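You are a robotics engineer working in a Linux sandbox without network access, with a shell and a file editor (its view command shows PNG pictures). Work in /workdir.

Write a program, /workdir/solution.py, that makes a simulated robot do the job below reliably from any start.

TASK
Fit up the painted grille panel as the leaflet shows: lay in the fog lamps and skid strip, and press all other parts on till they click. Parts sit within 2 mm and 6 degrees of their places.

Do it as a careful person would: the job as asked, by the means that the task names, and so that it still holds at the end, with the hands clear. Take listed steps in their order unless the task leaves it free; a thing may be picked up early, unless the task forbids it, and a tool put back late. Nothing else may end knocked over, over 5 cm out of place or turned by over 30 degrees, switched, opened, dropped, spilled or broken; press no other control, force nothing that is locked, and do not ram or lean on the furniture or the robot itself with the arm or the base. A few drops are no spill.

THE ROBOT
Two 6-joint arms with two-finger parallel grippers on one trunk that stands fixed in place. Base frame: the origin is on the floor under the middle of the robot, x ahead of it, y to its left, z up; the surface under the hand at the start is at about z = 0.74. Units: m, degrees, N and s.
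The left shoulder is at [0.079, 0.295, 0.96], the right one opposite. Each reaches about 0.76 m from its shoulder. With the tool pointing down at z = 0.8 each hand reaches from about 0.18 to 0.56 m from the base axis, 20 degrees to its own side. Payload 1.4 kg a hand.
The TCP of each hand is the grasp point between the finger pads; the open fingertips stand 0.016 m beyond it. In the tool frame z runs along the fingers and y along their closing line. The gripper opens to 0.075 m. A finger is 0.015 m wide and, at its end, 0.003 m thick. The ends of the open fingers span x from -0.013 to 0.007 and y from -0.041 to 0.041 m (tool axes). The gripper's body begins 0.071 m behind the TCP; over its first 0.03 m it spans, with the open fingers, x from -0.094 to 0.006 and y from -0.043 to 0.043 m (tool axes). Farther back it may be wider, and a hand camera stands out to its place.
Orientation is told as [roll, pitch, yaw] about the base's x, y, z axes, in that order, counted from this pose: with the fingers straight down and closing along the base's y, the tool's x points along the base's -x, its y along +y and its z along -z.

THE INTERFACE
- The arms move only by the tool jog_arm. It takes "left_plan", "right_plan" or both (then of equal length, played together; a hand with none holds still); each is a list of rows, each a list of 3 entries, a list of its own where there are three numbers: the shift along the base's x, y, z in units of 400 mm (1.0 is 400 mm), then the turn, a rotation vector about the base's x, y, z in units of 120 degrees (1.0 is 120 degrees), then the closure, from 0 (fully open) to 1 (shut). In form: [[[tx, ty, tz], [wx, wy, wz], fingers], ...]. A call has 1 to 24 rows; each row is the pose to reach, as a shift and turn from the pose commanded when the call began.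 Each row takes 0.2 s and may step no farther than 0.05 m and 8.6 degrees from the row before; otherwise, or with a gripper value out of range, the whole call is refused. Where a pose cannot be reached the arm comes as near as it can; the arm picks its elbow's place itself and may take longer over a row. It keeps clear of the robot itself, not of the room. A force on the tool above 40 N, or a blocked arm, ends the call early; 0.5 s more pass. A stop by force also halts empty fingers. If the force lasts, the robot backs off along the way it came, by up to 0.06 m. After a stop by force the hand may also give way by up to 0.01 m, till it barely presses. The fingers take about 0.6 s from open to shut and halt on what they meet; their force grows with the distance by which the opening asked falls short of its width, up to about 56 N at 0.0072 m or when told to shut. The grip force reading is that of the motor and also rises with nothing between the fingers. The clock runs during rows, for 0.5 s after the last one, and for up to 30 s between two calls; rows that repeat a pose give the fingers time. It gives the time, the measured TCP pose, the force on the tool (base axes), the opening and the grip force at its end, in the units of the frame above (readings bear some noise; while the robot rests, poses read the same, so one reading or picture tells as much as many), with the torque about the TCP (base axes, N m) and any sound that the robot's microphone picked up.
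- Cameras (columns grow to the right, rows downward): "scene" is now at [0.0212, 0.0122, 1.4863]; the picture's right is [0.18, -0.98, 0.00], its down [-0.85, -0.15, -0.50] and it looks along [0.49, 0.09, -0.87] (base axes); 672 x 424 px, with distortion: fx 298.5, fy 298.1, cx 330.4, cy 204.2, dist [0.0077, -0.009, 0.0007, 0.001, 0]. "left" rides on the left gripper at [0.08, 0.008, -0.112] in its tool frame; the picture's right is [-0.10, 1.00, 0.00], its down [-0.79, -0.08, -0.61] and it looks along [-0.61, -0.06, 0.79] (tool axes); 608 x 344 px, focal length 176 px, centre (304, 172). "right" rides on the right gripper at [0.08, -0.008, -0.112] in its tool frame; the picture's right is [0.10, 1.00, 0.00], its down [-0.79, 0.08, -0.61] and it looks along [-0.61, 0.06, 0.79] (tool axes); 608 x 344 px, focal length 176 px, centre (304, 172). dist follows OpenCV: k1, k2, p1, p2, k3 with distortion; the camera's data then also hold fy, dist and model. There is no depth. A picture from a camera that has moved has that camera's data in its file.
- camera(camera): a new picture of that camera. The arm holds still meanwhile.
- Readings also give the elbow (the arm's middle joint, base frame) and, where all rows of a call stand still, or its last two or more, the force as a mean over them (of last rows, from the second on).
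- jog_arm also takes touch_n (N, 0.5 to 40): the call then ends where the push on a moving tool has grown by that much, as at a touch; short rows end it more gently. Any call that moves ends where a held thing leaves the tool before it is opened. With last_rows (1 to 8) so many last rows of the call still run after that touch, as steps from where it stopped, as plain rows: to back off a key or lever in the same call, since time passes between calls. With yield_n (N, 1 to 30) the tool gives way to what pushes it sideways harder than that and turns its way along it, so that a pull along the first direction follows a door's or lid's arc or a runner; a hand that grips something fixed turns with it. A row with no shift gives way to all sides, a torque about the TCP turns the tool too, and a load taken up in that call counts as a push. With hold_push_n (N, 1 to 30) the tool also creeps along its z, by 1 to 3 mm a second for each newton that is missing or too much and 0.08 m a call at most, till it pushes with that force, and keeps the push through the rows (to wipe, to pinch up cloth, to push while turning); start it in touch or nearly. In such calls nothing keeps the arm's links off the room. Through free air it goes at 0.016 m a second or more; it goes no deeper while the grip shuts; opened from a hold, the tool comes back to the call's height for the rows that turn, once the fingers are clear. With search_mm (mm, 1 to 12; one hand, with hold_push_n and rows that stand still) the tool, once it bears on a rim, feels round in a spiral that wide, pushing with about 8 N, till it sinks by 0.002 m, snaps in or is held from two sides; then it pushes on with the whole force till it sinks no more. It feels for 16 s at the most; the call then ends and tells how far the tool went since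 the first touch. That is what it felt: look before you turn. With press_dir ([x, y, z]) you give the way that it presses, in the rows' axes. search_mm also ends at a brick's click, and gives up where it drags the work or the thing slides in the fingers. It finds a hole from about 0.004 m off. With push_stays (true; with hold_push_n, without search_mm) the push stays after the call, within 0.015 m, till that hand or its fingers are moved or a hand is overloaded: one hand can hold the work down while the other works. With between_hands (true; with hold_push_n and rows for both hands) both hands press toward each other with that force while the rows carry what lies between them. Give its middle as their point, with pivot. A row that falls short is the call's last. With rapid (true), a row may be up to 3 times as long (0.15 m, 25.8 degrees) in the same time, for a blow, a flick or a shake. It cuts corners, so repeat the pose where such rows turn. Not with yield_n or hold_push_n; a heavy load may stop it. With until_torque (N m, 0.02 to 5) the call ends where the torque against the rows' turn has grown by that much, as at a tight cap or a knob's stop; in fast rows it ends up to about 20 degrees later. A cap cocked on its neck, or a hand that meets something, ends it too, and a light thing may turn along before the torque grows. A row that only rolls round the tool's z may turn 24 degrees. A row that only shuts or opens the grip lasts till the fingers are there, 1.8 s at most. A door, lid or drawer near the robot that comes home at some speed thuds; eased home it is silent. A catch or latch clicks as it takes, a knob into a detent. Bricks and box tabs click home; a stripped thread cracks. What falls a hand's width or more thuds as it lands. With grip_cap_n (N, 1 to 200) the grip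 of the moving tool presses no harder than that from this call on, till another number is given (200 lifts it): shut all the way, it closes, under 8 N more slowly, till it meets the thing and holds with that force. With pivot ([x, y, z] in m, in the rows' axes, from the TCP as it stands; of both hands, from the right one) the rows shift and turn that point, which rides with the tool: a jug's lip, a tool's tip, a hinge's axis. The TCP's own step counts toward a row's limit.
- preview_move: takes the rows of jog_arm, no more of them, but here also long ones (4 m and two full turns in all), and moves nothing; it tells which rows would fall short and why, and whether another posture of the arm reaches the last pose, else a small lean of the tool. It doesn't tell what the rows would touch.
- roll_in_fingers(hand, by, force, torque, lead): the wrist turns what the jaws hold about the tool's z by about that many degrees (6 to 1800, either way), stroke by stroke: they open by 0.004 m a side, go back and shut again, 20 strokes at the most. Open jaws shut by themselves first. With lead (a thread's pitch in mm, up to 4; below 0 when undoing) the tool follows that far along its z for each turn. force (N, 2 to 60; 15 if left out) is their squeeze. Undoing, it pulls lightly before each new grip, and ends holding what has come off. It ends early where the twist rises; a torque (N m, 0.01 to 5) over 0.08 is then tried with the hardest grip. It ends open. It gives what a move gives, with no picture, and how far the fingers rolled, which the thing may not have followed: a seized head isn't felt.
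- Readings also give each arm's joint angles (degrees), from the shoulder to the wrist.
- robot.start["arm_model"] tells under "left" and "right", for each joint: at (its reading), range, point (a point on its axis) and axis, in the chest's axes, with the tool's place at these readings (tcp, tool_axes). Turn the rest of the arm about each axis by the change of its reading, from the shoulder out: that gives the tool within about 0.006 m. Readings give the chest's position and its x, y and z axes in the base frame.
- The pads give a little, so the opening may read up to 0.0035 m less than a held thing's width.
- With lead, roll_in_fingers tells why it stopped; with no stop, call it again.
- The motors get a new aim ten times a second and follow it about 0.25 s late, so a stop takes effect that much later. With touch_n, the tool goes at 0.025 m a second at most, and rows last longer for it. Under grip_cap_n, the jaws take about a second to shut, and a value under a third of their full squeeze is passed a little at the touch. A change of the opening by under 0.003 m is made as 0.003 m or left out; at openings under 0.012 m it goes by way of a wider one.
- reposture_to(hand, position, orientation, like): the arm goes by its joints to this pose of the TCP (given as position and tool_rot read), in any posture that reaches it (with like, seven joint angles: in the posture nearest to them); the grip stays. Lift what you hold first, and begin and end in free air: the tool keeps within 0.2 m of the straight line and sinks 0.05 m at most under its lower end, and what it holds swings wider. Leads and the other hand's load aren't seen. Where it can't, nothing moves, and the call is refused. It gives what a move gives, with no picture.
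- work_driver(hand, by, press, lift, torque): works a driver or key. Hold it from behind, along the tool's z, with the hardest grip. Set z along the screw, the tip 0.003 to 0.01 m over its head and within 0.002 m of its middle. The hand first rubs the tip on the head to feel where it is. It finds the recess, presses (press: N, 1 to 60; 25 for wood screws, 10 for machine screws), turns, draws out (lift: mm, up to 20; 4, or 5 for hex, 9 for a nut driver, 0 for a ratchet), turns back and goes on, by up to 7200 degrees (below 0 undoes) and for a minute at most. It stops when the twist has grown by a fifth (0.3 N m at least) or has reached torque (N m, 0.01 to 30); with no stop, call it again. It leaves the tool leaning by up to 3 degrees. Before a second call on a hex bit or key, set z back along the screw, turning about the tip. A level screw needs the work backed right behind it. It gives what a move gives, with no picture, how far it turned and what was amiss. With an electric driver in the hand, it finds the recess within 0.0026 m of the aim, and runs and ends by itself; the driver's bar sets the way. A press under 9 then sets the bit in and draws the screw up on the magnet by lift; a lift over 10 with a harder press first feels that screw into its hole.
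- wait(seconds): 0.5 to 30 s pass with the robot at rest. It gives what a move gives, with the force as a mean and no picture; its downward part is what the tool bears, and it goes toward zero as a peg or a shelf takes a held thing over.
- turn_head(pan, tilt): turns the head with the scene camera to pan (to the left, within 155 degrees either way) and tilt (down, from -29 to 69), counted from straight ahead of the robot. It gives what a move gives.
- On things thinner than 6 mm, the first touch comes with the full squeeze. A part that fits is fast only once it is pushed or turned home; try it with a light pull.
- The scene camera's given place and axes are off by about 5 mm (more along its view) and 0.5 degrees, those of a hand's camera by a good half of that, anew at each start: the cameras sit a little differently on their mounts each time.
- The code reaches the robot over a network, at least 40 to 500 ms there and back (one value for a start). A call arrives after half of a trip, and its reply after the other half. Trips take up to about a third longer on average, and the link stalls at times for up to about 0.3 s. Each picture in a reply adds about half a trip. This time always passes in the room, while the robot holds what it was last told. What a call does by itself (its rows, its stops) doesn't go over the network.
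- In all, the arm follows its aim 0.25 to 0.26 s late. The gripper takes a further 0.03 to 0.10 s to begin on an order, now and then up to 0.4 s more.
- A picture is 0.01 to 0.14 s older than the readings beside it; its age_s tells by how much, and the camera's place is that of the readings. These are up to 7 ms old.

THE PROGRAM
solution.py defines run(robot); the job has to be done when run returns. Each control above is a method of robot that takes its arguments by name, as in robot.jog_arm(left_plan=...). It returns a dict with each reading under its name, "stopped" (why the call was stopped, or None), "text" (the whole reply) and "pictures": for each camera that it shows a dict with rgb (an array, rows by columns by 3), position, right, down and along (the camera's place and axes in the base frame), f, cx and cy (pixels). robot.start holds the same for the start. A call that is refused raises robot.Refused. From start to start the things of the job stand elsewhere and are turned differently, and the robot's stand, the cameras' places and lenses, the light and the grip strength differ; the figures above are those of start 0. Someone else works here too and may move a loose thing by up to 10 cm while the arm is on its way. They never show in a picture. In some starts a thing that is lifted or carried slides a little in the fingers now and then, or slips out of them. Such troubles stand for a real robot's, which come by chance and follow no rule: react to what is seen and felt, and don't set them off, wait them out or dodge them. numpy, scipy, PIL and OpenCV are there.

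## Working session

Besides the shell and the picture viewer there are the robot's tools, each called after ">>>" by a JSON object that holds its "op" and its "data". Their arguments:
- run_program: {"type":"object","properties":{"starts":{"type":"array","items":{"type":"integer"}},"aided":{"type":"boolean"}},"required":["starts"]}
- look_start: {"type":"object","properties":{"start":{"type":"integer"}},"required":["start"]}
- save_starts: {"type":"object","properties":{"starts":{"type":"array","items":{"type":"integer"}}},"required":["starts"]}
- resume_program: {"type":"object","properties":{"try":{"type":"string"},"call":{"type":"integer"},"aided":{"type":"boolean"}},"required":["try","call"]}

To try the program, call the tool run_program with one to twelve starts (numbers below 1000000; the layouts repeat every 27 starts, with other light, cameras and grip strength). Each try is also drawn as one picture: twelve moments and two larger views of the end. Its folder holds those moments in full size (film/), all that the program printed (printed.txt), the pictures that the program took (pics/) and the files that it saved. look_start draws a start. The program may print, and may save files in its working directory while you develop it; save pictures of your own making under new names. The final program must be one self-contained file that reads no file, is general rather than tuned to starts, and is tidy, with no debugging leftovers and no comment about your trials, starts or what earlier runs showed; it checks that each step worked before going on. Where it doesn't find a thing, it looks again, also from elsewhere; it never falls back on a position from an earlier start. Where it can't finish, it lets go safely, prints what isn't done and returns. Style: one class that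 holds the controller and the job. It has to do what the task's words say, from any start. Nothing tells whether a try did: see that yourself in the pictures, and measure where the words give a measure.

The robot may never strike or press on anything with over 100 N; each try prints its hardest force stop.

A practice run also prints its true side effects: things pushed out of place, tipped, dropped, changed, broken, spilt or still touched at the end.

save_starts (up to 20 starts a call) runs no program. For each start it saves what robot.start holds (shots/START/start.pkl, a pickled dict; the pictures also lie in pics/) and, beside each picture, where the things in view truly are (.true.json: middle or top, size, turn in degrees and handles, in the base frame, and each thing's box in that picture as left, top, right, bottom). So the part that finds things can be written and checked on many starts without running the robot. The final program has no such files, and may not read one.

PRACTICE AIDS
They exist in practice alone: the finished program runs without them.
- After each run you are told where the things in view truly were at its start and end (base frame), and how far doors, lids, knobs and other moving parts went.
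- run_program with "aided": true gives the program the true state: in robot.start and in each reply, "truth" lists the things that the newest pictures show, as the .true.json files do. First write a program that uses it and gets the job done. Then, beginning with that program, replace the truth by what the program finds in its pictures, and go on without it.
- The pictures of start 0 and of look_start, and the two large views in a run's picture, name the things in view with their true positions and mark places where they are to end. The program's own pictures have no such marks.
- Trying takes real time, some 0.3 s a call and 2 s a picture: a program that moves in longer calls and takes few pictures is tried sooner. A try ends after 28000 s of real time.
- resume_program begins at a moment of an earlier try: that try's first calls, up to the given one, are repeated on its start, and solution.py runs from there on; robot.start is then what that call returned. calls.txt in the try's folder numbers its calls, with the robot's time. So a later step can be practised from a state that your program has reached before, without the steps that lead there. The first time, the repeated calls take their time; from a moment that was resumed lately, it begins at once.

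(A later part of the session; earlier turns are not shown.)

```bash
cd /workdir && cat src/a_core.py src/b_shapes.py
```

```text
"""Fits up the grille panel: finds each part, takes it, sets it in its place and presses it home."""
from types import SimpleNamespace

import cv2
import numpy as np
from scipy.ndimage import map_coordinates
from scipy.spatial import ConvexHull
from scipy.spatial.transform import Rotation

MM = 0.001
DEG = np.pi / 180
TABLE_Z = 0.74
PANEL_Z = 0.77


# Poses are 4 x 4 matrices; most helpers also take stacks of them.

def shift(x=0.0, y=0.0, z=0.0):
    offset = np.stack(np.broadcast_arrays(x, y, z), -1)
    pose = np.tile(np.eye(4), offset.shape[:-1] + (1, 1))
    pose[..., :3, 3] = offset
    return pose


def turn(axis, angle):
    i, j = {"x": (1, 2), "y": (2, 0), "z": (0, 1)}[axis]
    pose = np.tile(np.eye(4), np.shape(angle) + (1, 1))
    pose[..., i, i] = pose[..., j, j] = np.cos(angle)
    pose[..., j, i] = np.sin(angle)
    pose[..., i, j] = -np.sin(angle)
    return pose


def to_pose(vector):
    """Pose from a shift and a rotation vector."""
    vector = np.asarray(vector, float)
    pose = shift(vector[..., 0], vector[..., 1], vector[..., 2])
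    pose[..., :3, :3] = Rotation.from_rotvec(vector[..., 3:]).as_matrix()
    return pose


def to_vector(pose):
    return np.concatenate([pose[..., :3, 3], Rotation.from_matrix(pose[..., :3, :3]).as_rotvec()], -1)


def inverse(pose):
    return np.linalg.inv(pose)


def apply(pose, points):
    points = np.asarray(points, float)
    if points.ndim == 1:
        return pose[..., :3, :3] @ points + pose[..., :3, 3]
    return points @ np.swapaxes(pose[..., :3, :3], -1, -2) + pose[..., None, :3, 3]


def norm(vectors):
    return np.linalg.norm(vectors, axis=-1)


# The arm. Joints: azimuth, shoulder, elbow, wrist pitch, wrist swing, roll.

SHOULDER = {"left": shift(0.06, 0.3, 0.96), "right": shift(0.06, -0.3, 0.96)}
FINGERS_DOWN = turn("y", np.pi)
WRIST_TO_TOOL = shift(-0.044, 0, -0.1663) @ FINGERS_DOWN
SHOULDER_OFFSET, UPPER_ARM, FOREARM, FOREARM_BEND, WRIST_LINK = 0.02, 0.264, 0.25224, 13.76 * DEG, 0.074
JOINT_LOW = np.array([-140, -60, 22, -87, -80, -117]) * DEG
JOINT_HIGH = np.array([140, 115, 165, 87, 80, 117]) * DEG


def forward(joints):
    """Tool pose in the shoulder's frame."""
    azimuth, shoulder, elbow, pitch, swing, roll = np.moveaxis(joints, -1, 0)
    return (turn("z", azimuth) @ shift(x=SHOULDER_OFFSET) @ turn("y", shoulder) @ shift(z=UPPER_ARM)
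            @ turn("y", elbow - FOREARM_BEND) @ shift(z=FOREARM) @ turn("y", pitch + FOREARM_BEND - np.pi)
            @ shift(z=-WRIST_LINK) @ turn("x", swing) @ turn("z", roll) @ WRIST_TO_TOOL)


def backward(pose):
    """Joint angles for a tool pose in the shoulder's frame; the elbow is straight if it is too far."""
    wrist = pose @ inverse(WRIST_TO_TOOL)
    azimuth = np.arctan2(wrist[..., 1, 3], wrist[..., 0, 3])
    wrist = turn("z", -azimuth) @ wrist
    lean = np.arctan2(wrist[..., 0, 2], wrist[..., 2, 2])
    swing = -np.arcsin(np.clip(wrist[..., 1, 2], -1, 1))
    roll = np.arctan2(wrist[..., 1, 0], wrist[..., 1, 1])
    out = wrist[..., 0, 3] + WRIST_LINK * np.sin(lean) - SHOULDER_OFFSET
    up = wrist[..., 2, 3] + WRIST_LINK * np.cos(lean)
    bend = np.arccos(np.clip((out**2 + up**2 - UPPER_ARM**2 - FOREARM**2) / (2 * UPPER_ARM * FOREARM), -1, 1))
    shoulder = np.arctan2(out, up) - np.arctan2(FOREARM * np.sin(bend), UPPER_ARM + FOREARM * np.cos(bend))
    elbow = bend + FOREARM_BEND
    return np.stack([azimuth, shoulder, elbow, lean + np.pi - shoulder - elbow, swing, roll], -1)


# What is estimated for each arm: how it differs from its readings, and the pose of the part it deals with.

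OFFSETS, BASE, MOUNT, GIVE, LOCAL, PART = (slice(6 * k, 6 * k + 6) for k in range(6))
LOCAL_SIGMA = np.array([0.09, 0.07, 0.09, 0.17, 0.15, 0.2]) * DEG
GIVE_MEAN = np.array([0.13, 0.045, 0.045, 0.4, 0.17, 0.09]) * DEG
STATE_SIGMA = np.concatenate([np.array([1, 2, 2, 3.5, 1.5, 3.5]) * DEG, [16 * MM, 9 * MM, 9 * MM], [0.7 * DEG] * 3,
                              [2 * MM, 2.5 * MM, 3.5 * MM], [0.35 * DEG] * 3, 0.6 * GIVE_MEAN, LOCAL_SIGMA, [MM] * 6])


def true_joints(arm, states, joints):
    """Joint angles for their readings, with offsets, sag under gravity and play in the gears."""
    _, shoulder, elbow, pitch, _, _ = np.moveaxis(joints, -1, 0)
    upper, fore = UPPER_ARM * np.sin(shoulder), FOREARM * np.sin(shoulder + elbow - FOREARM_BEND)
    hand = apply(forward(joints * [0, 1, 1, 1, 1, 1]), [-0.025, 0, -0.09])
    at_wrist = 6.2 * WRIST_LINK * np.sin(shoulder + elbow + pitch) + 6.9 * (hand[..., 0] - SHOULDER_OFFSET - upper - fore)
    at_elbow = at_wrist + 20.3 * fore
    loads = np.stack(np.broadcast_arrays(arm.play, at_elbow + 32.6 * upper, at_elbow, at_wrist,
                                         -np.tanh(hand[..., 1] / 0.007), 0), -1)
    actual = joints + states[..., OFFSETS] + states[..., LOCAL] + states[..., GIVE] * loads
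    actual[..., 3] += states[..., GIVE][..., 5] * np.tanh(at_wrist / 0.1)
    return actual


def true_tool(arm, states, joints):
    return SHOULDER[arm.name] @ to_pose(states[..., BASE]) @ forward(true_joints(arm, states, joints))


def joints_for(arm, poses):
    """The joint readings at which the tool truly has these poses in the room."""
    joints = wanted = backward(inverse(SHOULDER[arm.name] @ to_pose(arm.belief.mean[BASE])) @ poses)
    for _ in range(2):
        joints = joints + wanted - true_joints(arm, arm.belief.mean, joints)
    return joints


def new_belief(sigma):
    return SimpleNamespace(mean=np.zeros(len(sigma)), cov=np.diag(np.square(sigma)))


def loosen(belief, block, sigma, keep=0.0):
    """Keeps only a share of what is known about a block of the state and adds new doubt."""
    belief.mean[block] *= keep
    belief.cov[block] *= keep
    belief.cov[:, block] *= keep
    belief.cov[block, block] += np.diag(np.square(sigma))


def root_of(belief):
    return np.linalg.cholesky(belief.cov + 1e-14 * np.eye(len(belief.mean)))


def adjust(belief, misfit, sigma, start=None, outlier=np.inf, shared=0.0):
    """The belief after learning that misfit(state) is zero, within sigma and an error shared by all entries."""
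    root, size = root_of(belief), len(belief.mean)
    place = np.append(np.zeros(size) if start is None else np.linalg.solve(root, start - belief.mean), 0)
    for _ in range(3):
        state = belief.mean + root @ place[:size]
        values = misfit(np.vstack([state, state + 1e-3 * root.T]))
        slopes = np.vstack([(values[1:] - values[0]) / 1e-3, np.full(values.shape[1], shared)])
        errors = values[0] + shared * place[size]
        weighted = slopes / np.square(sigma) / (1 + (errors / outlier) ** 2) ** 2
        information = weighted @ slopes.T + np.eye(size + 1)
        place -= np.linalg.solve(information, weighted @ errors + place)
    return SimpleNamespace(mean=belief.mean + root @ place[:size], surprise=norm(place),
                           cov=root @ inverse(information)[:size, :size] @ root.T)


def nudged(pose, about, vector):
    """A pose after a small shift and a turn about a point."""
    return shift(*about) @ to_pose(vector) @ shift(*-about) @ pose


# Shapes are unions of convex solids of one colour each, given in millimetres.

WOOD, BLACK, BLUE, GREY, WHITE, CHROME = range(6)
PALETTE = np.array([[200, 150, 80], [25, 25, 28], [75, 145, 190], [145, 145, 148], [225, 225, 225], [140, 140, 140.0]])


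def prism(outline, low, high):
    return np.array([(x, y, z) for x, y in outline for z in (low, high)], float)


def oblong(length, width, x=0.0, y=0.0, corner=0.0):
    angles = (np.arange(4)[:, None] + np.linspace(0, 1, 4 if corner else 1)) * np.pi / 2
    centres = np.array([[1, 1], [-1, 1], [-1, -1], [1, -1]]) * [length / 2 - corner, width / 2 - corner] + [x, y]
    return (centres[:, None] + corner * np.stack([np.cos(angles), np.sin(angles)], -1)).reshape(-1, 2)


def circle(diameter, x=0.0, y=0.0):
    angles = np.arange(24) * 15 * DEG
    return 0.5035 * diameter * np.stack([np.cos(angles), np.sin(angles)], -1) + [x, y]


def opening(outline, level=0.0):
    """A hole, as the dark patch that it makes in a face."""
    return prism(outline, level, level + 0.05), BLACK


def make_shape(traced, plain=()):
    """Face planes of all solids, and sample points along the edges of those that are traced in pictures."""
    planes, samples, corners = [], [], []
    for index, (points, colour) in enumerate([*traced, *plain]):
        hull = ConvexHull(np.asarray(points) * MM)
        planes.append(np.unique(hull.equations.round(7), axis=0))
        corners.append(hull.points[hull.vertices])
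        for face, side in np.argwhere(hull.neighbors > np.arange(len(hull.neighbors))[:, None]):
            normals = hull.equations[[face, hull.neighbors[face, side]], :3]
            first, last = hull.points[np.delete(hull.simplices[face], side)]
            if index < len(traced) and normals[0] @ normals[1] < 0.9999 and norm(last - first) > 0.3 * MM:
                count = int(np.ceil(norm(last - first) / (3 * MM)))
                step = (last - first) / count
                samples += [[*(first + (k + 0.5) * step), *step, *normals.ravel(), colour] for k in range(count)]
    samples, points = np.reshape(samples, (-1, 13)), np.vstack(corners)
    centre = (points.min(0) + points.max(0)) / 2
    return SimpleNamespace(planes=np.vstack(planes), starts=np.cumsum([0] + [len(p) for p in planes[:-1]]),
                           colours=np.array([colour for _, colour in [*traced, *plain]]), solids=corners,
                           corners=points, centre=centre, radius=norm(points - centre).max(),
                           points=samples[:, :3], steps=samples[:, 3:6], faces=samples[:, 6:12].reshape(-1, 2, 3),
                           paint=samples[:, 12].astype(int))


def make_finger(sections, side):
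    """Each section: z, back x, front x, inner y and outer y, counted from the gripping face."""
    rings = [[(back, side * inner, z), (front, side * inner, z), (front, side * outer, z), (back, side * (inner + 1), z)]
             for z, back, front, inner, outer in sections]
    pieces = [(a + b, BLACK) for a, b in zip(rings, rings[1:])]
    return make_shape(pieces[:-1], pieces[-1:])


FINGER_SECTIONS = [(16.9, -5, 5.9, 0.15, 2.7), (5, -15.9, 6.3, 0.15, 4.5), (-10.8, -29.9, 6.5, 1, 7.2),
                   (-46.3, -58.9, 6.3, 2.6, 22.3), (-66, -72, 6.3, 3, 30)]
FINGERS = {side: make_finger(FINGER_SECTIONS, side) for side in (1, -1)}
PALM = make_shape([], [(prism(oblong(104, 104, -42), -170, -62), BLACK)])

PANEL_OUTLINE = [(-203, -101), (203, -101), (235, -20), (235, 101), (-235, 101), (-235, -20)]
PANEL_HOLES = [[(-83.9, -21.85), (83.9, -21.85), (137.3, 93.3), (-137.3, 93.3)], oblong(300.8, 24.8, 0, -82),
               circle(48.4, -186, 6), circle(48.4, 186, 6), oblong(62.2, 10, -188, 72), oblong(62.2, 10, 188, 72),
               circle(17.3, -124, -30), circle(17.3, 124, -30), oblong(36.3, 16.4, -60, -44),
               oblong(20.2, 16.4, 0, -44), circle(22.4, 60, -44)]
PANEL = make_shape([opening(hole) for hole in PANEL_HOLES], [(prism(PANEL_OUTLINE, -30, 0), BLUE)])


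def round_solid(*levels):
    """A turned body from (diameter, height) pairs."""
    return np.array([(x, y, z) for diameter, z in levels for x, y in circle(diameter)])


def make_ring():
    points = round_solid((57, 0), (57, 17.5), (43, 17.5), (43, 14), (48.5, 0)).reshape(5, -1, 3)
    return make_shape([(points[:, [k - 1, k]].reshape(-1, 3), BLACK) for k in range(points.shape[1])])


def make_slat(length):
    return make_shape([(np.vstack([prism(oblong(length, 11), 12, 12.5), prism(oblong(length - 3, 8), 13, 14)]), CHROME)],
                      [(prism(oblong(length - 0.1, 10.9), 0, 12), WOOD)])


def make_kind(name, shape, seats, width, sunk, stub, length=0, clips=(0,), tilt=0):
    """A kind of part. Its origin is the middle of its underside, and x runs along it.

    seats: the places of its origin on the panel; width: across the jaws; sunk: how much of it the fingers must
    leave free; stub: how far it goes in; length: none for round parts; clips: where along x it is pressed;
    tilt: how it lies on the table.
    """
    return SimpleNamespace(name=name, shape=shape, seats=[shift(*np.multiply(seat, MM)) for seat in seats],
                           width=width * MM, sunk=sunk * MM, stub=stub * MM, length=length * MM,
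                           clips=np.multiply(clips, MM), tilt=tilt * DEG, height=shape.corners[:, 2].max(),
                           turns=turn("z", np.arange(0, 360, 180 if length else 15) * DEG))


RIVET_PLACES = (-120, -40, 40, 120)
SLATS = [make_kind(name + " chrome slat", make_slat(162 + 26 * k), [(0, 28 * k - 6, -2)], 12, 4, 7, 162 + 26 * k,
                   (-59 - 13 * k, 59 + 13 * k)) for k, name in enumerate(["shortest", "short", "long", "longest"])]
FOG_LAMP = make_kind("fog lamp", make_shape([(prism(circle(47.6), 0, 32), BLACK)], [(round_solid((42, 32), (24, 36)), GREY)]),
                     [(-186, 6, -18), (186, 6, -18)], 47.6, 18, 18, clips=())
LAMP_RING = make_kind("lamp ring", make_ring(), [(-186, 6, 0), (186, 6, 0)], 57, 3, 14)
RUNNING_LAMP = make_kind("running lamp", make_shape(
    [(prism(oblong(61, 9), 0, 8), BLACK), (prism(oblong(72, 16, corner=5), 8, 17), BLACK),
     (prism(oblong(69, 13, corner=4), 17, 19), WHITE)]), [(-188, 72, -8), (188, 72, -8)], 16, 8, 8, 72)
SENSOR = make_kind("parking sensor", make_shape(
    [(prism(circle(16.5), 0, 10), BLACK), (round_solid((22, 10), (22, 19), (19, 21)), BLUE)]),
    [(-124, -30, -10), (124, -30, -10)], 22, 10, 10)
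TOWING_COVER = make_kind("towing eye cover", make_shape(
    [(prism(circle(21.5), 0, 7), BLACK), (round_solid((31, 7), (31, 15), (28, 17)), BLUE)]), [(60, -44, -7)], 31, 7, 7)
FRONT_CAMERA = make_kind("front camera", make_shape(
    [(prism(oblong(19.4, 15.4), 0, 13), BLACK), (prism(oblong(26, 22, corner=2), 13, 24), CHROME)],
    [(prism(circle(13), 24, 27), CHROME)]), [(0, -44, -13)], 22, 13, 13, 26, tilt=90)
RADAR_COVER = make_kind("radar cover", make_shape(
    [(prism(oblong(35.4, 15.4), 0, 8), BLACK), (prism(oblong(46, 24, corner=3), 8, 17), BLACK)]),
    [(-60, -44, -8)], 24, 8, 8, 46)
SKID_STRIP = make_kind("skid strip", make_shape(
    [(prism(oblong(300, 24), 0, 12), GREY)] + [opening(circle(7.5, x), 12) for x in RIVET_PLACES]),
    [(0, -82, -3)], 24, 3, 3, 300, clips=())
RIVET = make_kind("push rivet", make_shape([(prism(circle(6.5), 0, 18), BLACK), (prism(circle(16), 18, 28), BLACK)]),
                  [(x, -82, -9) for x in RIVET_PLACES], 16, 18, 18, tilt=75)
LEAFLET = [*SLATS[::-1], FOG_LAMP, LAMP_RING, RUNNING_LAMP, SENSOR, TOWING_COVER, FRONT_CAMERA, RADAR_COVER,
           SKID_STRIP, RIVET]
BLOCK = make_kind("block", make_shape([opening(circle(7.5, x, y), 22) for x in (-22, 22) for y in (-22, 22)],
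                                      [(prism(oblong(90, 90), 0, 22), WOOD)]), [], 90, 0, 0, 90)
```

```bash
cd /workdir && cat src/c_vision.py
```

```text
# Pictures. A body is a shape with its pose.

SCENE_SIGMA = [4 * MM, 4 * MM, 8 * MM, 0.4 * DEG, 0.4 * DEG, 0.4 * DEG]


def read_picture(data):
    pose = shift(*data["position"])
    left, _, right = np.linalg.svd(np.array([data["right"], data["down"], data["along"]], float).T)
    pose[:3, :3] = left @ right
    return SimpleNamespace(rgb=np.asarray(data["rgb"], np.float32), pose=pose,
                           focal=np.array([data["f"], data.get("fy", data["f"])], float),
                           middle=np.array([data["cx"], data["cy"]]) - 0.5,
                           lens=np.array(data.get("dist", np.zeros(5)), float))


def project(picture, points):
    """Pixels of points in the camera's frame."""
    flat = points[..., :2] / np.maximum(points[..., 2:], MM)
    if picture.lens.any():
        k1, k2, p1, p2, k3 = picture.lens
        square = np.minimum((flat**2).sum(-1, keepdims=True), 3)
        flat = flat * (1 + square * (k1 + square * (k2 + square * k3)) + 2 * flat @ [[p2], [p1]]) + square * [p2, p1]
    return flat * picture.focal + picture.middle


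def in_frame(picture, pixels, margin=3):
    return ((pixels > margin) & (pixels < np.array(picture.rgb.shape[1::-1]) - 1 - margin)).all(-1)


def sample(image, pixels):
    """Values of an image at a two-dimensional array of pixels."""
    return cv2.remap(image, pixels.astype(np.float32), None, cv2.INTER_LINEAR, borderMode=cv2.BORDER_REPLICATE)


def unit(vectors):
    return vectors / (norm(vectors)[..., None] + 1e-12)


def moved(pose, bodies):
    return [(shape, pose @ own) for shape, own in bodies]


def cast(bodies, rays):
    """Distance and colour of what unit rays from the origin meet first."""
    distance, colour = np.full(len(rays), np.inf), np.full(len(rays), WOOD)
    for shape, pose in bodies:
        near = np.flatnonzero(norm(np.cross(rays, apply(pose, shape.centre))) < shape.radius)
        if len(near):
            normals = shape.planes[:, :3] @ pose[:3, :3].T
            slope = rays[near] @ normals.T + 1e-12
            reach = (normals @ pose[:3, 3] - shape.planes[:, 3]) / slope
            enter = np.maximum.reduceat(np.where(slope < 0, reach, 0), shape.starts, 1)
            enter[enter >= np.minimum.reduceat(np.where(slope > 0, reach, np.inf), shape.starts, 1)] = np.inf
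            nearer = enter.min(1) < distance[near]
            distance[near[nearer]] = enter.min(1)[nearer]
            colour[near[nearer]] = shape.colours[enter.argmin(1)[nearer]]
    return distance, colour


def outline(picture, bodies, others):
    """Points on the visible outlines of bodies in the camera's frame, with the colour step across each."""
    found = []
    for shape, pose in bodies:
        facing = (shape.faces * (inverse(pose)[:3, 3] - shape.points)[:, None]).sum(-1)
        rim = facing[:, 0] * facing[:, 1] < 0
        found.append(np.column_stack([apply(pose, shape.points[rim]), shape.steps[rim] @ pose[:3, :3].T,
                                      shape.faces[rim].sum(1) @ pose[:3, :3].T, shape.paint[rim]]))
    found = np.vstack(found)
    found = found[(found[:, 2] > 0.02) & in_frame(picture, project(picture, found[:, :3]))]
    points, steps, paint = found[:, :3], found[:, 3:6], found[:, 9].astype(int)
    outward = unit(np.cross(points, steps))
    outward *= np.sign((outward * found[:, 6:9]).sum(1))[:, None]
    along = project(picture, points + steps / 2) - project(picture, points - steps / 2)
    across = unit(along[:, ::-1] * [1, -1])
    scale = ((project(picture, points + 1e-5 * outward) - project(picture, points)) * across).sum(1) / 1e-5
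    rays = unit(points + np.array([-2, 0.02, 1.5])[:, None, None] * outward / (np.abs(scale)[:, None] + 1e-6))
    distance, colour = (a.reshape(3, -1) for a in cast(bodies + others, rays.reshape(-1, 3)))
    seen = (distance > norm(points) - [[0.02], [0.0005], [0.02]]).all(0) & (colour[1:] != paint).all(0)
    return SimpleNamespace(points=points[seen], across=(across * np.sign(scale)[:, None])[seen],
                           contrast=unit(PALETTE[colour[2]] - PALETTE[paint])[seen],
                           weight=np.minimum(norm(along) / 3, 1)[seen])


def search(picture, belief, place, edges):
    """The state, among those the belief allows, that lays the outline best on the picture."""
    root = root_of(belief)
    every = slice(None, None, 1 + len(edges.points) // 250)
    points, across, contrast, weight = edges.points[every], edges.across[every], edges.contrast[every], edges.weight[every]
    pixels = project(picture, apply(place(np.vstack([belief.mean, belief.mean + 0.01 * root.T])), points))
    ways, sizes, _ = np.linalg.svd((pixels[1:] - pixels[0]).reshape(len(root), -1) / 0.01, full_matrices=False)
    spread = norm(sizes) / np.sqrt(len(points))
    basis = (root @ ways[:, :6]).T
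    random = np.random.default_rng(0)
    trials = np.vstack([np.zeros(6), random.normal(size=(1500, 6)) * random.uniform(0.5, 1.6, (1500, 1))])
    best, scatter = trials[:1], 1.0
    while scatter * spread > 0.6:
        reach = np.clip(0.4 * scatter * spread, 1, 6)
        image = cv2.GaussianBlur(picture.rgb, (0, 0), 0.6 * reach)
        pixels = project(picture, apply(place(belief.mean + trials @ basis), points))
        step = ((sample(image, pixels + reach * across) - sample(image, pixels - reach * across)) * contrast).sum(-1)
        score = 60 * np.tanh(step / 50) @ weight / weight.sum() - 0.5 * (trials**2).sum(1)
        best = trials[np.argsort(-score)[:20]]
        scatter *= 0.7
        jitter = random.normal(size=(500, 6)) * np.minimum(0.4 * scatter * sizes[0] / (sizes[:6] + 1e-9), 0.5 * scatter**0.5)
        trials = np.vstack([best, np.repeat(best, 25, 0) + jitter])
    return belief.mean + best[0] @ basis


def trace(picture, belief, place, bodies, others):
    """Fits the outline of bodies to a picture.

    place(states) gives the pose of the bodies' common frame in the camera's; others, in the camera's frame, may
    hide them. Returns the new belief, with the share and the length of the outline that was found.
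    """
    def edges_at(state):
        pose = place(state)
        edges = outline(picture, moved(pose, bodies), others)
        edges.points = apply(inverse(pose), edges.points)
        return edges

    def misfit(states):
        return ((project(picture, apply(place(states), edges.points)) - targets) * edges.across).sum(-1)

    unseen = SimpleNamespace(mean=belief.mean, cov=belief.cov, surprise=0.0, share=0.0, length=0.0)
    edges = edges_at(belief.mean)
    if edges.weight.sum() < 4 or len(edges.points) < 6:
        return unseen
    state = search(picture, belief, place, edges)
    image = cv2.GaussianBlur(picture.rgb, (0, 0), 0.7)
    for reach in (3, 2, 1.5):
        edges = edges_at(state)
        if edges.weight.sum() < 4:
            return unseen
        pixels = project(picture, apply(place(state), edges.points))
        offsets = np.arange(-reach - 1, reach + 1.1, 0.5)
        profile = (sample(image, pixels + offsets[:, None, None] * edges.across) * edges.contrast).sum(-1)
        slope = profile[2:] - profile[:-2]
        peaks = np.where((slope[1:-1] >= slope[2:]) & (slope[1:-1] > slope[:-2]), slope[1:-1], 0)
        index, column = (peaks / (1 + (offsets[2:-2, None] / reach) ** 2)).argmax(0), np.arange(len(pixels))
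        before, peak, after = (slope[index + k, column] for k in range(3))
        fine = np.clip(0.25 * (after - before) / np.maximum(2 * peak - before - after, 1e-6), -0.25, 0.25)
        targets = pixels + (offsets[index + 2] + fine)[:, None] * edges.across
        weight = edges.weight * np.clip((peaks[index, column] - 4) / 8, 1e-6, 1)
        sigma = 0.3 * np.sqrt((1 + weight.sum() / 60) / weight)
        fit = adjust(belief, misfit, sigma, state, outlier=0.6 * reach, shared=0.2)
        state = fit.mean
    fit.length = weight @ (np.abs(misfit(state)) < 1)
    fit.share = fit.length / edges.weight.sum()
    return fit


def top_view(picture, image, xs, ys, z):
    """An image of the picture, laid out on a level grid with x along its rows."""
    grid = np.stack(np.broadcast_arrays(xs[:, None], ys[None], z), -1)
    return sample(image, project(picture, apply(inverse(picture.pose), grid)))


def find_panel(picture):
    """Pose of the panel in the room, or None; x runs to the right along it and y away from the robot."""
    cell = 4 * MM
    xs, ys = np.arange(0.05, 0.95, cell), np.arange(-0.7, 0.7, cell)
    view = top_view(picture, picture.rgb, xs, ys, PANEL_Z)
    blueness = np.clip(4 * (view[..., 2] - view[..., 0]) / (view.mean(-1) + 20), -1, 1)
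    patches = [(np.multiply(PANEL_OUTLINE, [1.08, 1.16]), -1), (PANEL_OUTLINE, 1)] + [(h, -0.5) for h in PANEL_HOLES]
    matches = []
    for yaw in np.arange(-120, -59, 1.5) * DEG:
        template = np.zeros((111, 151), np.float32)
        for patch, value in patches:
            cells = np.dot(patch, turn("z", yaw)[:2, :2].T) * MM / cell + [55, 75]
            cv2.fillPoly(template, [np.int32(16 * cells[:, ::-1])], value, shift=4)
        _, score, _, (column, row) = cv2.minMaxLoc(cv2.matchTemplate(blueness, template, cv2.TM_CCORR))
        matches.append((score, shift(xs[row + 55], ys[column + 75], PANEL_Z) @ turn("z", yaw)))
    rough = max(matches, key=lambda match: match[0])[1]
    belief = new_belief([*SCENE_SIGMA, 8 * MM, 8 * MM, 0, 0, 0, 2 * DEG])
    fit = trace(picture, belief, lambda s: inverse(picture.pose @ to_pose(s[..., :6])) @ rough @ to_pose(s[..., 6:]),
                [(PANEL, shift())], [])
    return rough @ to_pose(fit.mean[6:]) if fit.share > 0.6 else None
```

```bash
cd /workdir && cat src/d_plan.py
```

```text
# Planning. The room is a map of heights; a plan is a list of carries, each with one hand and one grip.

MAP_CELL, MAP_CORNER, MAP_SIZE = MM, np.array([0.0, -0.9]), (1100, 1800)
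PLATFORM_LOW, PLATFORM_HIGH = np.array([-1, -0.44, 0.8]), np.array([0.166, 0.44, 0.875])
FINGER_LENGTH = FINGER_SECTIONS[0][0] * MM
PAD = np.array([0.5, 0, 13]) * MM
WIDEST = 0.075
STOPOVER_COST = 25


def finger_points(gap):
    """Points on the outside of both fingers, in the tool's frame."""
    sections = np.array(FINGER_SECTIONS)[::-1]
    levels = [16.9, 12, 5, -3, -11, -20, -32, -46, -66]
    back, front, inner, outer = (np.interp(levels, sections[:, 0], column) for column in sections.T[1:])
    around = [(front, inner), (front, outer), ((front + back) / 2, 0.8 * outer), (back, inner + 2.5)]
    return np.vstack([np.column_stack([x, side * (y + gap / 2 / MM), levels]) for side in (1, -1) for x, y in around]) * MM


def hand_points():
    """Points on the gripper's body, the wrist and the hand camera, in the tool's frame."""
    body = prism([(x, y) for x in np.linspace(-94, 6, 5) for y in np.linspace(-43, 43, 5)], -101, -71)
    wrist = prism(circle(70, -44)[::3], -135, -175)
    camera = prism([(x, y) for x in (-15, 0, 15) for y in (-24, 0, 24)], -22, 0)
    return np.vstack([body, wrist, apply(shift(80, 0, -112) @ turn("y", -38 * DEG), camera)]) * MM


HAND_POINTS = hand_points()


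def platform_gap(points):
    return np.maximum(points - PLATFORM_HIGH, PLATFORM_LOW - points).max(-1).min(-1)


def map_cells(points):
    cells = np.clip((points[..., :2] - MAP_CORNER) / MAP_CELL, 0, np.subtract(MAP_SIZE, 1)).astype(np.int32)
    return cells[..., 0], cells[..., 1]


def make_room(bodies, ground):
    """Heights with these bodies on the ground: as they are, and with a margin round everything."""
    heights = ground.copy()
    solids = [apply(pose, solid) for shape, pose in bodies for solid in shape.solids]
    for solid in sorted(solids, key=lambda corners: corners[:, 2].max()):
        cv2.fillConvexPoly(heights, cv2.convexHull(np.column_stack(map_cells(solid)[::-1])), solid[:, 2].max())
    return SimpleNamespace(fine=heights, coarse=cv2.dilate(heights, np.ones((25, 25), np.uint8)))


def clearance(heights, points):
    return (points[..., 2] - heights[map_cells(points)]).min(-1)


def lying(kind, x, y, yaw, tilt):
    """Pose of a part on the table, with its middle over x and y."""
    rest = turn("x", tilt) @ shift(z=-kind.height / 2)
    return shift(x, y, TABLE_Z - apply(rest, kind.shape.corners)[:, 2].min()) @ turn("z", yaw) @ rest


def list_grips(kind):
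    """Tool poses in the part's frame, with the width between the jaws and a cost for each."""
    grips = []
    for spin, width in ((0, kind.width), (90 * DEG, kind.length)):
        for from_end in (0.025, 0.055, 0.085) if kind in SLATS else (kind.length / 2,):
            along = min(from_end - kind.length / 2, 0)
            for pitch in np.arange(-152, 153, 4) * DEG if 0 < width < WIDEST else ():
                hand = turn("z", spin) @ turn("y", pitch) @ FINGERS_DOWN @ shift(*-PAD)
                level = kind.sunk + 2.5 * MM - apply(hand, finger_points(0)[::9])[:, 2].min()
                if kind.tilt:
                    level = kind.sunk + 5.5 * MM
                grips.append((shift(along, 0, level) @ hand, width, (along / 0.03) ** 2 + 30 * (width > 0.07)))
    return [np.array(column) for column in zip(*grips)]


def list_variants(kind):
    """Ways to hold a part at one place: turned so that it looks the same and, if it is long, leaning a little."""
    leans = turn("x", np.arange(-28, 29, 4) * DEG if kind.length > 0.07 else np.zeros(1))
    leans = shift(z=-apply(leans, kind.shape.corners)[..., 2].min(-1)) @ leans
    return (kind.turns[:, None] @ leans).reshape(-1, 4, 4)


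def pose_costs(arm, room, tools, widths):
    """How awkward it is to bring the tool down into each of these poses; infinite where it cannot be done."""
    costs = np.full(len(tools), np.inf)
    chosen = np.flatnonzero(tools[:, 2, 2] < -0.45)
    for rise in (0.04, 0):
        joints = joints_for(arm, shift(z=rise) @ tools[chosen])
        slack = np.minimum(joints - JOINT_LOW, JOINT_HIGH - joints) / DEG
        chosen, joints, slack = (values[slack.min(1) > 3] for values in (chosen, joints, slack))
    tools, read = tools[chosen], SHOULDER[arm.name] @ forward(joints)
    cost = (np.arccos(np.minimum(-tools[:, 2, 2], 1)) / (15 * DEG)) ** 2 + 120 * np.abs(tools[:, 2, 1])
    cost += (np.maximum(60 - joints[:, 2] / DEG, 0) / 7) ** 2 + 0.5 * np.maximum(10 - slack.min(1), 0)
    headroom = clearance(room.coarse, apply(tools, HAND_POINTS)) / MM
    cost += np.where(headroom < 4, np.inf, 0.5 * np.maximum(15 - headroom, 0))
    for width in np.unique(widths[chosen]):
        same = widths[chosen] == width
        points = np.vstack([finger_points(width + 12 * MM), HAND_POINTS])
        gap = np.minimum(platform_gap(apply(tools[same], points)) + 3 * MM, platform_gap(apply(read[same], points))) / MM
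        cost[same] += np.where(gap < 2, np.inf, np.maximum(10 - gap, 0))
        for spare, penalty in ((2, 60), (7, 30), (13, 10), (22, 3)):
            points = apply(tools[same], finger_points(width + spare * MM))
            cost[same] += penalty * (clearance(room.fine, points) < 0.5 * MM)
    for name, failed in room.failures:
        cost += 25 * (name == arm.name) * (norm((tools - failed)[:, :3, 3]) < 0.02) * (norm((tools - failed)[:, :3, 0]) < 0.2)
    costs[chosen] = cost
    return costs


def grip_costs(arms, room, kind, poses):
    """For each pose of a part, each arm and each grip: the least cost, and the variant that has it."""
    grips, widths, _ = list_grips(kind)
    tools = poses[:, None, None] @ (list_variants(kind)[:, None] @ grips)
    widths = np.broadcast_to(widths, tools.shape[:3]).ravel()
    costs = np.stack([pose_costs(arm, room, tools.reshape(-1, 4, 4), widths).reshape(tools.shape[:3]) for arm in arms], 1)
    return costs.min(2), costs.argmin(2)


def free_places(room, table, kind, tilt):
    """Some poses in which a part can be put down in between."""
    random = np.random.default_rng(len(room.failures))
    poses = lying(kind, random.uniform(0.23, 0.55, 3000), random.normal(0, 0.25, 3000), random.uniform(0, 7, 3000), tilt)
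    cells = map_cells(apply(poses, 1.3 * kind.shape.points[::7]))
    return poses[((room.coarse[cells] < TABLE_Z + MM) & table[cells]).all(1)][:70]


def plan_carry(arms, room, table, part, seat):
    """The first carry of the easiest way to bring a part to a seat, by way of the table if that helps."""
    kind = part.kind
    grips, widths, extra = list_grips(kind)
    poses = np.array([part.pose, seat])
    costs, variants = grip_costs(arms, room, kind, shift(z=[0, 3 * MM]) @ poses)
    onward = np.array([np.inf, 0])
    if (costs.sum(0) + extra).min() > STOPOVER_COST + (costs[1] + extra).min() + costs[0].min() - 1e-6 or np.isinf(costs.sum(0)).all():
        stops = free_places(room, table, kind, part.tilt)
        stop_costs, stop_variants = grip_costs(arms, room, kind, stops)
        poses, costs, variants = np.vstack([poses, stops]), np.vstack([costs, stop_costs]), np.vstack([variants, stop_variants])
        onward = np.append(onward, np.full(len(stops), np.inf))
        for _ in range(2):
            onward[2:] = STOPOVER_COST + (costs[2:] + extra + (costs + onward[:, None, None]).min(0)).min((1, 2))
    totals = costs[0] + extra + costs + onward[:, None, None]
    goal, hand, grip = np.unravel_index(totals.argmin(), totals.shape)
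    start, end = (poses[k] @ list_variants(kind)[variants[k, hand, grip]] for k in (0, goal))
    return SimpleNamespace(cost=totals.min(), arm=arms[hand], part=part, grip=grips[grip], width=widths[grip],
                           start=start, end=end, seat=seat if goal == 1 else None)
```

```bash
cd /workdir && cat src/f_job.py dev/hooks.py dev/e4.py dev/build.sh
```

```text
FRICTION = np.array([0.15, 0.4, -0.3, -0.23, 0.25, 0.23]) * DEG
SHAKE = [3.2, -2.8, 2.4, -2, 1.6, -1.2, 0.7, 0]
PARKED = {"left": shift(0.12, 0.56, 1.0) @ turn("z", 70 * DEG) @ FINGERS_DOWN,
          "right": shift(0.12, -0.56, 1.0) @ turn("z", -70 * DEG) @ FINGERS_DOWN}


class GrilleFitter:
    """The controller and the job. A step that fails raises RuntimeError and is tried again from a fresh look."""

    def __init__(self, robot):
        self.robot = robot
        self.arms = [SimpleNamespace(name=name, belief=new_belief(STATE_SIGMA), joints=np.zeros(6), play=0.0,
                                     opening=WIDEST, held=None, parked=False) for name in SHOULDER]
        self.panel, self.room, self.ground, self.table = None, None, None, None
        self.parts, self.failures, self.clicks = [], [], 0
        self.note(robot.start)
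        for arm in self.arms:
            arm.belief.mean[GIVE] = GIVE_MEAN
            arm.mount = inverse(arm.reading) @ read_picture(robot.start["pictures"][arm.name]).pose

    # Moving

    def note(self, reply):
        for arm in self.arms:
            reading = shift(*reply[arm.name + "_position"])
            reading[:3, :3] = Rotation.from_euler("xyz", reply[arm.name + "_tool_rot"], degrees=True).as_matrix()
            self.follow(arm, reading @ FINGERS_DOWN)
            arm.gap = reply[arm.name + "_gripper_width"]
        self.clicks += reply["text"].count("click")

    def follow(self, arm, reading):
        joints = backward(inverse(SHOULDER[arm.name]) @ reading)
        step = joints - arm.joints
        arm.reading, arm.joints, arm.play = reading, joints, np.clip(arm.play - step[0] / GIVE_MEAN[0], -1, 1)
        keep = np.exp(-norm(step) / 0.6 - min(10 * norm(step), 0.03))
        stretched = 1 + max(50 - joints[2] / DEG, 0) / 8
        loosen(arm.belief, LOCAL, LOCAL_SIGMA * stretched * np.sqrt(1 - keep**2), keep)

    def tool(self, arm, states=None):
        return true_tool(arm, arm.belief.mean if states is None else states, arm.joints)

    def jog(self, arm, readings, **options):
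        """Shifts and turns the commanded pose as the present reading would have to, to become each of these."""
        origin = arm.reading
        for first in range(0, len(readings), 22):
            batch = np.array(readings[first:first + 22])
            rows = [[((pose - origin)[:3, 3] / 0.4).tolist(), (to_vector(pose @ inverse(origin))[3:] / DEG / 120).tolist(),
                     float(np.clip(1 - arm.opening / WIDEST, 0, 1))] for pose in batch]
            reply = self.robot.jog_arm(**{arm.name + "_plan": rows}, **options)
            arm.parked, origin = False, batch[-1]
            self.note(reply)
            if reply["stopped"] and not options or "out of reach" in reply["text"]:
                raise RuntimeError(f"the {arm.name} arm was held up: {reply['stopped'] or 'out of reach'}")
        return reply

    def steer(self, arm, waypoints, settle=False):
        """Goes through joint readings; a dying shake at the end takes the friction out of where it comes to rest."""
        readings = [arm.reading]
        for goal in SHOULDER[arm.name] @ forward(np.clip(waypoints, JOINT_LOW, JOINT_HIGH)):
            last = readings[-1]
            step = to_vector(inverse(last) @ goal)
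            count = int(max(norm(step[:3]) / 0.045, norm(step[3:]) / (8 * DEG))) + 1
            readings += list(last @ to_pose(np.outer(np.arange(1, count + 1) / count, step)))
        if settle:
            shake = np.outer(SHAKE, FRICTION)
            readings += list(readings[-1] @ inverse(forward(waypoints[-1])) @ forward(waypoints[-1] + shake))
        self.jog(arm, readings[1:])

    def go(self, arm, tool, settle=False):
        self.steer(arm, joints_for(arm, tool[None]), settle)

    def set_jaws(self, arm, opening):
        arm.opening = opening
        self.jog(arm, [arm.reading] * 2)

    def push(self, arm, force, seconds, **options):
        """Bears straight down with a force."""
        self.jog(arm, [arm.reading] * round(5 * seconds), hold_push_n=force, press_dir=[0, 0, -1], **options)

    def rise(self, arm, height):
        self.go(arm, shift(z=height) @ self.tool(arm))

    def travel(self, arm, tool):
        """Up, across and down to a pose, drawing the arm in on the way if something tall stands there."""
        for other in self.arms:
            if other is not arm and not other.parked:
                self.park(other)
        self.cross(arm, joints_for(arm, tool))

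    def park(self, arm):
        self.cross(arm, backward(inverse(SHOULDER[arm.name]) @ PARKED[arm.name]))
        arm.parked = True

    def cross(self, arm, goal):
        count = int(np.abs((goal - arm.joints) * [1.5, 1, 1, 1, 1, 1]).max() / (6 * DEG)) + 2
        direct = true_tool(arm, arm.belief.mean, np.linspace(arm.joints, goal, count))
        points = np.vstack([finger_points(arm.gap), HAND_POINTS])
        if arm.held:
            points = np.vstack([points, apply(self.in_hand(arm), arm.held.kind.shape.points[::5])])
        inward = unit((SHOULDER[arm.name] - direct)[:, :2, 3]) * np.minimum(3 * np.sin(np.linspace(0, np.pi, count)), 1)[:, None]
        routes = []
        for pull in (0, -0.04, 0.04, -0.08, 0.08, -0.14, 0.14, 0.2):
            route = shift(*(pull * inward).T) @ direct
            level = (route[:, 2, 3] - clearance(self.room.coarse, apply(route, points))).max() + 0.022
            route[:, 2, 3] = np.maximum(route[:, 2, 3], min(level, 0.87))
            cramped = np.maximum(0.01 - platform_gap(apply(route, points)), 0).sum()
            blocked = (clearance(self.room.coarse, apply(route, points)) < 0).sum()
            routes.append((abs(pull) + 20 * cramped + blocked, route))
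        joints = joints_for(arm, min(routes, key=lambda entry: entry[0])[1])
        self.steer(arm, np.vstack([joints[:1], joints, joints[-1:], goal]))

    # Seeing

    def take_picture(self, camera):
        return read_picture(self.robot.camera(camera=camera)["pictures"][camera])

    def hand_bodies(self, arm):
        return [(FINGERS[side], shift(y=side * arm.gap / 2)) for side in FINGERS] + [(PALM, shift())]

    def camera(self, arm, states):
        return self.tool(arm, states) @ arm.mount @ to_pose(states[..., MOUNT])

    def in_view(self, arm, leaving_out):
        """The bodies that may hide something from a hand's camera, in its frame."""
        bodies = moved(self.tool(arm), self.hand_bodies(arm))
        bodies += [(part.kind.shape, self.part_pose(arm) if part is arm.held else part.pose) for part in self.parts
                   if not any(part is other for other in leaving_out)]
        return moved(inverse(self.camera(arm, arm.belief.mean)), bodies)

    def look(self, arm):
        """Takes a picture with a hand's camera and learns from the panel in it where the hand truly is."""
        picture = self.take_picture(arm.name)
        self.follow(arm, picture.pose @ inverse(arm.mount))
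        fitted = [part for part in self.parts if part.fitted and part.kind not in SLATS]
        fit = trace(picture, arm.belief, lambda states: inverse(self.camera(arm, states)),
                    [(PANEL, self.panel)] + [(part.kind.shape, part.pose) for part in fitted], self.in_view(arm, fitted))
        picture.placed = fit.share > 0.6 and fit.length > 30
        if picture.placed:
            arm.belief = fit
        return picture

    def attend(self, arm, pose, about, sigma):
        """Starts a new estimate of the pose of a part: in the room or, if it is held, in the tool's frame."""
        arm.focus = pose, about
        loosen(arm.belief, PART, np.multiply(sigma, [MM, MM, MM, DEG, DEG, DEG]))

    def in_hand(self, arm, states=None):
        return nudged(*arm.focus, (arm.belief.mean if states is None else states)[..., PART])

    def part_pose(self, arm, states=None):
        return self.tool(arm, states) @ self.in_hand(arm, states) if arm.held else self.in_hand(arm, states)

    def sight(self, arm, picture, part):
        """Fits a part to a picture; tells whether it is there."""
        others = self.in_view(arm, [part]) + [(PANEL, inverse(self.camera(arm, arm.belief.mean)) @ self.panel)]
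        fit = trace(picture, arm.belief, lambda states: inverse(self.camera(arm, states)) @ self.part_pose(arm, states),
                    [(part.kind.shape, shift())], others)
        if fit.share > 0.5:
            arm.belief = fit
            part.pose = self.part_pose(arm)
        return fit.share > 0.5

    def assume_level(self, arm, pose, points, level, sigma):
        """Takes in that the lowest of some points, which ride on pose(arm, states), lies at a height."""
        lowest = points[apply(pose(arm), points)[:, 2].argmin()]
        arm.belief = adjust(arm.belief, lambda states: apply(pose(arm, states), lowest)[:, 2:] - level, sigma)

    def calibrate(self, arm):
        """Finds the hand's camera against its fingers, then the arm's errors from views of the panel."""
        side = np.sign(SHOULDER[arm.name][1, 3])
        centre = apply(self.panel, [-0.1 * side, -0.03, 0])
        centre[0] = min(centre[0], 0.45)
        bearing = np.arctan2(*(centre - SHOULDER[arm.name][:3, 3])[1::-1])
        self.travel(arm, shift(0.4, 0.42 * side, 0.86) @ turn("y", 10 * DEG) @ FINGERS_DOWN)
        for opening in (WIDEST, 0.025):
            self.set_jaws(arm, opening)
            fit = trace(self.take_picture(arm.name), arm.belief,
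                        lambda states: inverse(arm.mount @ to_pose(states[..., MOUNT])), self.hand_bodies(arm), [])
            if fit.share > 0.5:
                arm.belief = fit
        arm.opening = WIDEST
        placed = 0
        for yaw, pitch, height in ((0, -10, 0.11), (70, -10, 0.08), (30, -32, 0.08), (-40, -5, 0.08), (0, 0, 0.13)):
            self.travel(arm, shift(*centre) @ shift(z=height) @ turn("z", bearing + side * yaw * DEG)
                        @ turn("y", pitch * DEG) @ FINGERS_DOWN)
            placed += self.look(arm).placed
            if placed == 4:
                break
        if placed < 2:
            raise RuntimeError(f"the {arm.name} hand's camera doesn't find the panel")

    # Handling

    def map_room(self, leaving_out=None):
        self.room = make_room([(PANEL, self.panel)] + [(part.kind.shape, part.pose) for part in self.parts
                                                       if part is not leaving_out], self.ground)
        self.room.failures = self.failures

    def pick(self, plan):
        arm, part, shape = plan.arm, plan.part, plan.part.kind.shape
        grip = inverse(part.pose) @ plan.start @ plan.grip
        tips = finger_points(plan.width + 12 * MM)
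        depth = apply(part.pose, shape.corners)[:, 2].max() - apply(part.pose @ grip, tips)[:, 2].min()
        self.map_room()
        arm.opening = plan.width + 0.03
        self.travel(arm, shift(z=depth + 0.035) @ part.pose @ grip)
        self.map_room(part)
        self.attend(arm, part.pose, apply(part.pose, shape.centre), [6, 6, 0, 0, 0, self.yaw_doubt(part)])
        if not self.sight(arm, self.look(arm), part):
            raise RuntimeError(f"the {part.kind.name} isn't where it was")
        arm.opening = plan.width + next((spare for spare in (16 * MM, 12 * MM, 9 * MM) if clearance(
            self.room.fine, apply(part.pose @ grip, finger_points(plan.width + spare + 4 * MM))) > 0), 6 * MM)
        self.go(arm, shift(z=depth + 0.008) @ part.pose @ grip, settle=True)
        self.sight(arm, self.look(arm), part)
        self.go(arm, shift(z=depth + 0.003) @ part.pose @ grip, settle=True)
        self.push(arm, 2, (self.tool(arm)[2, 3] - FINGER_LENGTH - TABLE_Z) / 0.016 + 0.8)
        self.assume_level(arm, self.tool, finger_points(arm.gap), TABLE_Z - 0.4 * MM, 0.4 * MM)
        self.sight(arm, self.look(arm), part)
        for _ in range(3):
            self.go(arm, part.pose @ grip, settle=True)
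            if norm((self.tool(arm) - part.pose @ grip)[:3, 3]) < MM:
                break
        self.set_jaws(arm, 0)
        if abs(arm.gap + 1.5 * MM - plan.width) > 4 * MM:
            raise RuntimeError(f"the fingers missed the {part.kind.name}")
        held = inverse(self.tool(arm)) @ part.pose
        slip = to_vector(shift(*-PAD) @ held @ plan.grip @ shift(*PAD)) * [1, 0, 1, 0, 1, 0]
        arm.held = part
        self.attend(arm, nudged(inverse(plan.grip), PAD, slip), PAD, [0.7, 0.4, 0.5, 1, 1, 1])
        self.sight(arm, self.look(arm), part)

    def yaw_doubt(self, part):
        return 15 if part.tilt else 0.5 / part.kind.length if part.kind.length else 0


# ---- dev hooks ----
import pickle as _pk, time as _time, re as _re, traceback as _tb
np.set_printoptions(precision=1,suppress=True,linewidth=220)
_LOG=open('log.txt','w'); _REC=[]; _S=SimpleNamespace(n=0,clock=0,pic=None,fits=[],truth={},calls=0,t0=_time.time())
U=np.array([MM,MM,MM,DEG,DEG,DEG]); KINDS={k.name:k for k in LEAFLET}
def log(*a): print('%4d %6.1f'%(_S.calls,_S.clock),*a,file=_LOG,flush=True)
def rpy(T): return Rotation.from_matrix((T@FINGERS_DOWN)[:3,:3]).as_euler('xyz',degrees=True).round().astype(int)
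def _things(r):
    t=r.get('truth') or []
    return t['things'] if isinstance(t,dict) else t
class Tap:
    def __init__(s,r): s.r=r; s.start=r.start; _S.truth=_things(r.start)
    def __getattr__(s,name):
        f=getattr(s.r,name)
        if name=='Refused': return f
        def g(**kw):
            r=f(**kw); _S.calls+=1; _S.clock=r.get('clock',_S.clock); _S.last=r
            if name=='camera':
                _S.n+=1; _S.truth=_things(r); d=r['pictures'][kw['camera']]
                cv2.imwrite('i%03d.jpg'%_S.n,np.asarray(d['rgb'])[...,::-1],[cv2.IMWRITE_JPEG_QUALITY,97,cv2.IMWRITE_JPEG_SAMPLING_FACTOR,cv2.IMWRITE_JPEG_SAMPLING_FACTOR_444])
                _REC.append(dict(what='pic',n=_S.n,cam=kw['camera'],data={k:v for k,v in d.items() if k!='rgb'},truth=_S.truth,call=_S.calls))
            else:
                extra=[l for l in r['text'].split('\n') if l.strip() and not _re.match(r'(left_|right_|chest|head|clock|truth)',l)]
                opts={k:v for k,v in kw.items() if 'plan' not in k and k!='press_dir'}; h='left' if 'left_plan' in kw else 'right'
                if extra or opts or r.get('stopped'): log('   ',name,opts,'F',r.get(h+'_wrist_force'),'w',r.get(h+'_gripper_width'),r.get('stopped') or '',' | '.join(extra)[:400])
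            return r
        return g
_trace=trace
def _name(shape):
    return next((k.name for k in LEAFLET+[BLOCK] if k.shape is shape),'panel' if shape is PANEL else 'palm' if shape is PALM else 'f1' if shape is FINGERS[1] else 'f-1' if shape is FINGERS[-1] else '?')
def trace(picture,belief,place,bodies,others):
    f=_trace(picture,belief,place,bodies,others)
    _REC.append(dict(what='fit',n=_S.n,name=_name(bodies[0][0]),T0=place(belief.mean),T=place(f.mean),bodies=[(_name(s),p) for s,p in bodies],others=[(_name(s),p) for s,p in others],share=f.share,length=f.length,surprise=f.surprise))
    log('      #%d fit %s share %.2f len %d surprise %.1f'%(_S.n,_REC[-1]['name'],f.share,f.length,f.surprise))
    return f
def dump(): _pk.dump(_REC,open('rec.pkl','wb'))
def truth_parts(T):
    return [SimpleNamespace(kind=KINDS[t['name']],tilt=KINDS[t['name']].tilt,fitted=False,pose=lying(KINDS[t['name']],*t['centre'][:2],t['yaw']*DEG,KINDS[t['name']].tilt)) for t in T if t['name'] in KINDS]
def true_of(part):
    c=apply(part.pose,part.kind.shape.centre); L=[t for t in _S.truth if t['name']==part.kind.name]
    if not L: return None
    t=min(L,key=lambda t:norm(t['centre']-c)); return 'est-true %s yaw %s tilt %s z %s'%((c-t['centre'])*1e3,t['yaw'],t['tilt'],t['foot_top_z'])
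def run(robot):
    j=GrilleFitter(Tap(robot))
    try: body(j)
    except Exception: log(_tb.format_exc()); print(_tb.format_exc()[-600:])
    dump()
def setup(j):
    j.parts=truth_parts(_S.truth); j.ground=np.full(MAP_SIZE,TABLE_Z,np.float32); j.table=np.ones(MAP_SIZE,bool)
    j.panel=find_panel(read_picture(j.robot.start['pictures']['scene'])); j.map_room()
    for a in j.arms: j.park(a)
    j.robot.turn_head(pan=0,tilt=60); j.take_picture('scene'); j.parts=truth_parts(_S.truth); j.map_room()
    for a in j.arms: j.calibrate(a)
def err(j,arm,seat): return to_vector(inverse(seat)@j.part_pose(arm))/U
def body(j):
    global SHAKE
    setup(j); arm=j.arms[1]; rng=np.random.default_rng(0); keep=SHAKE
    home=arm.reading; q=arm.joints.copy()
    for name,sh in dict(none=[0],a=keep,b=[5,-4.4,3.8,-3.2,2.6,-2,1.4,-.8,0],c=[2,2,-1.7,-1.7,1.4,1.4,-1.1,-1.1,.8,.8,-.5,-.5,0],d=[2,-1.7,1.4,-1.1,.7,0]).items():
        R=[]
        for k in range(6):
            d=rng.choice([-1,1],6)*1.2*DEG; base=arm.reading@inverse(forward(q))
            j.jog(arm,list(base@forward(q+np.vstack([d,d,d,0*d,np.outer(sh,FRICTION)])))); j.look(arm)
            R.append(np.r_[to_vector(inverse(home)@arm.reading)/U,to_vector(inverse(home)@j.tool(arm))/U])
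        log('DITHER',name,np.std(R,0,ddof=1).round(2).tolist())
    for kind in [SLATS[3],SLATS[2],FOG_LAMP,LAMP_RING,RUNNING_LAMP,SENSOR,TOWING_COVER,RADAR_COVER,SKID_STRIP]:
      try:
        plans=[]
        for p in j.parts:
            if p.kind is kind: j.map_room(p); plans.append(plan_carry(j.arms,j.room,j.table,p,j.panel@kind.seats[-1 if kind is SENSOR else 0]))
        plan=min(plans,key=lambda p:p.cost); arm,part=plan.arm,plan.part
        log('PART',kind.name,arm.name,round(plan.cost),rpy(plan.start@plan.grip),rpy(plan.end@plan.grip))
        if plan.seat is None: continue
        j.pick(plan); log('picked gap',arm.gap,'slip',to_vector(j.in_hand(arm)@plan.grip)/U,true_of(part))
        j.rise(arm,.03); loosen(arm.belief,PART,[.3*MM,.1*MM,.3*MM,.3*DEG,DEG,.3*DEG],1); j.sight(arm,j.look(arm),part); log('lifted',to_vector(j.in_hand(arm)@plan.grip)/U,true_of(part))
        seat=plan.end; j.travel(arm,shift(z=kind.stub+.015)@seat@inverse(j.in_hand(arm)))
        for k in range(4):
            pic=j.look(arm); loosen(arm.belief,PART,[.2*MM,.1*MM,.2*MM,.2*DEG,.5*DEG,.2*DEG],1); j.sight(arm,pic,part); e=err(j,arm,seat); log('hover',e,true_of(part))
            if k==3 or k and norm(e[:2])<.4: break
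            j.go(arm,shift(z=kind.stub+.004)@seat@inverse(j.in_hand(arm)),settle=True)
        def check(tag):
            loosen(arm.belief,LOCAL,LOCAL_SIGMA*2,1); pic=j.look(arm); loosen(arm.belief,PART,[.3*MM,.1*MM,.3*MM,.3*DEG,1*DEG,.3*DEG],1); j.sight(arm,pic,part); e=err(j,arm,seat); log(tag,e,true_of(part)); return e
        j.push(arm,3,1+kind.stub/.016); e=check('push3')
        if e[2]>kind.stub/MM-1.5: j.push(arm,10,1,search_mm=3); e=check('search')
        for f in (10,18,28)[:3 if len(kind.clips) else 1]: j.push(arm,f,1.6); e=check('push%d'%f)
        j.push(arm,2,1.6); j.set_jaws(arm,plan.width+.008); arm.held=None; j.attend(arm,part.pose,apply(part.pose,kind.shape.centre),[1,1,2,2,2,1 if kind.length else 0])
        j.rise(arm,.04); check('released'); part.fitted=True
      except RuntimeError as e:
        log('FAIL',e); j.set_jaws(arm,.07); arm.held=None; j.rise(arm,.05)
    for a in j.arms: j.park(a)
    j.take_picture('scene')
#!/bin/sh
# usage: build.sh [experiment.py]  (no argument: the final program)
cd /workdir; if [ -n "$1" ]; then cat src/[a-y]_*.py dev/hooks.py "$@" > solution.py; else cat src/[a-z]_*.py > solution.py; fi; python3 -m py_compile solution.py && wc -l solution.py
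```

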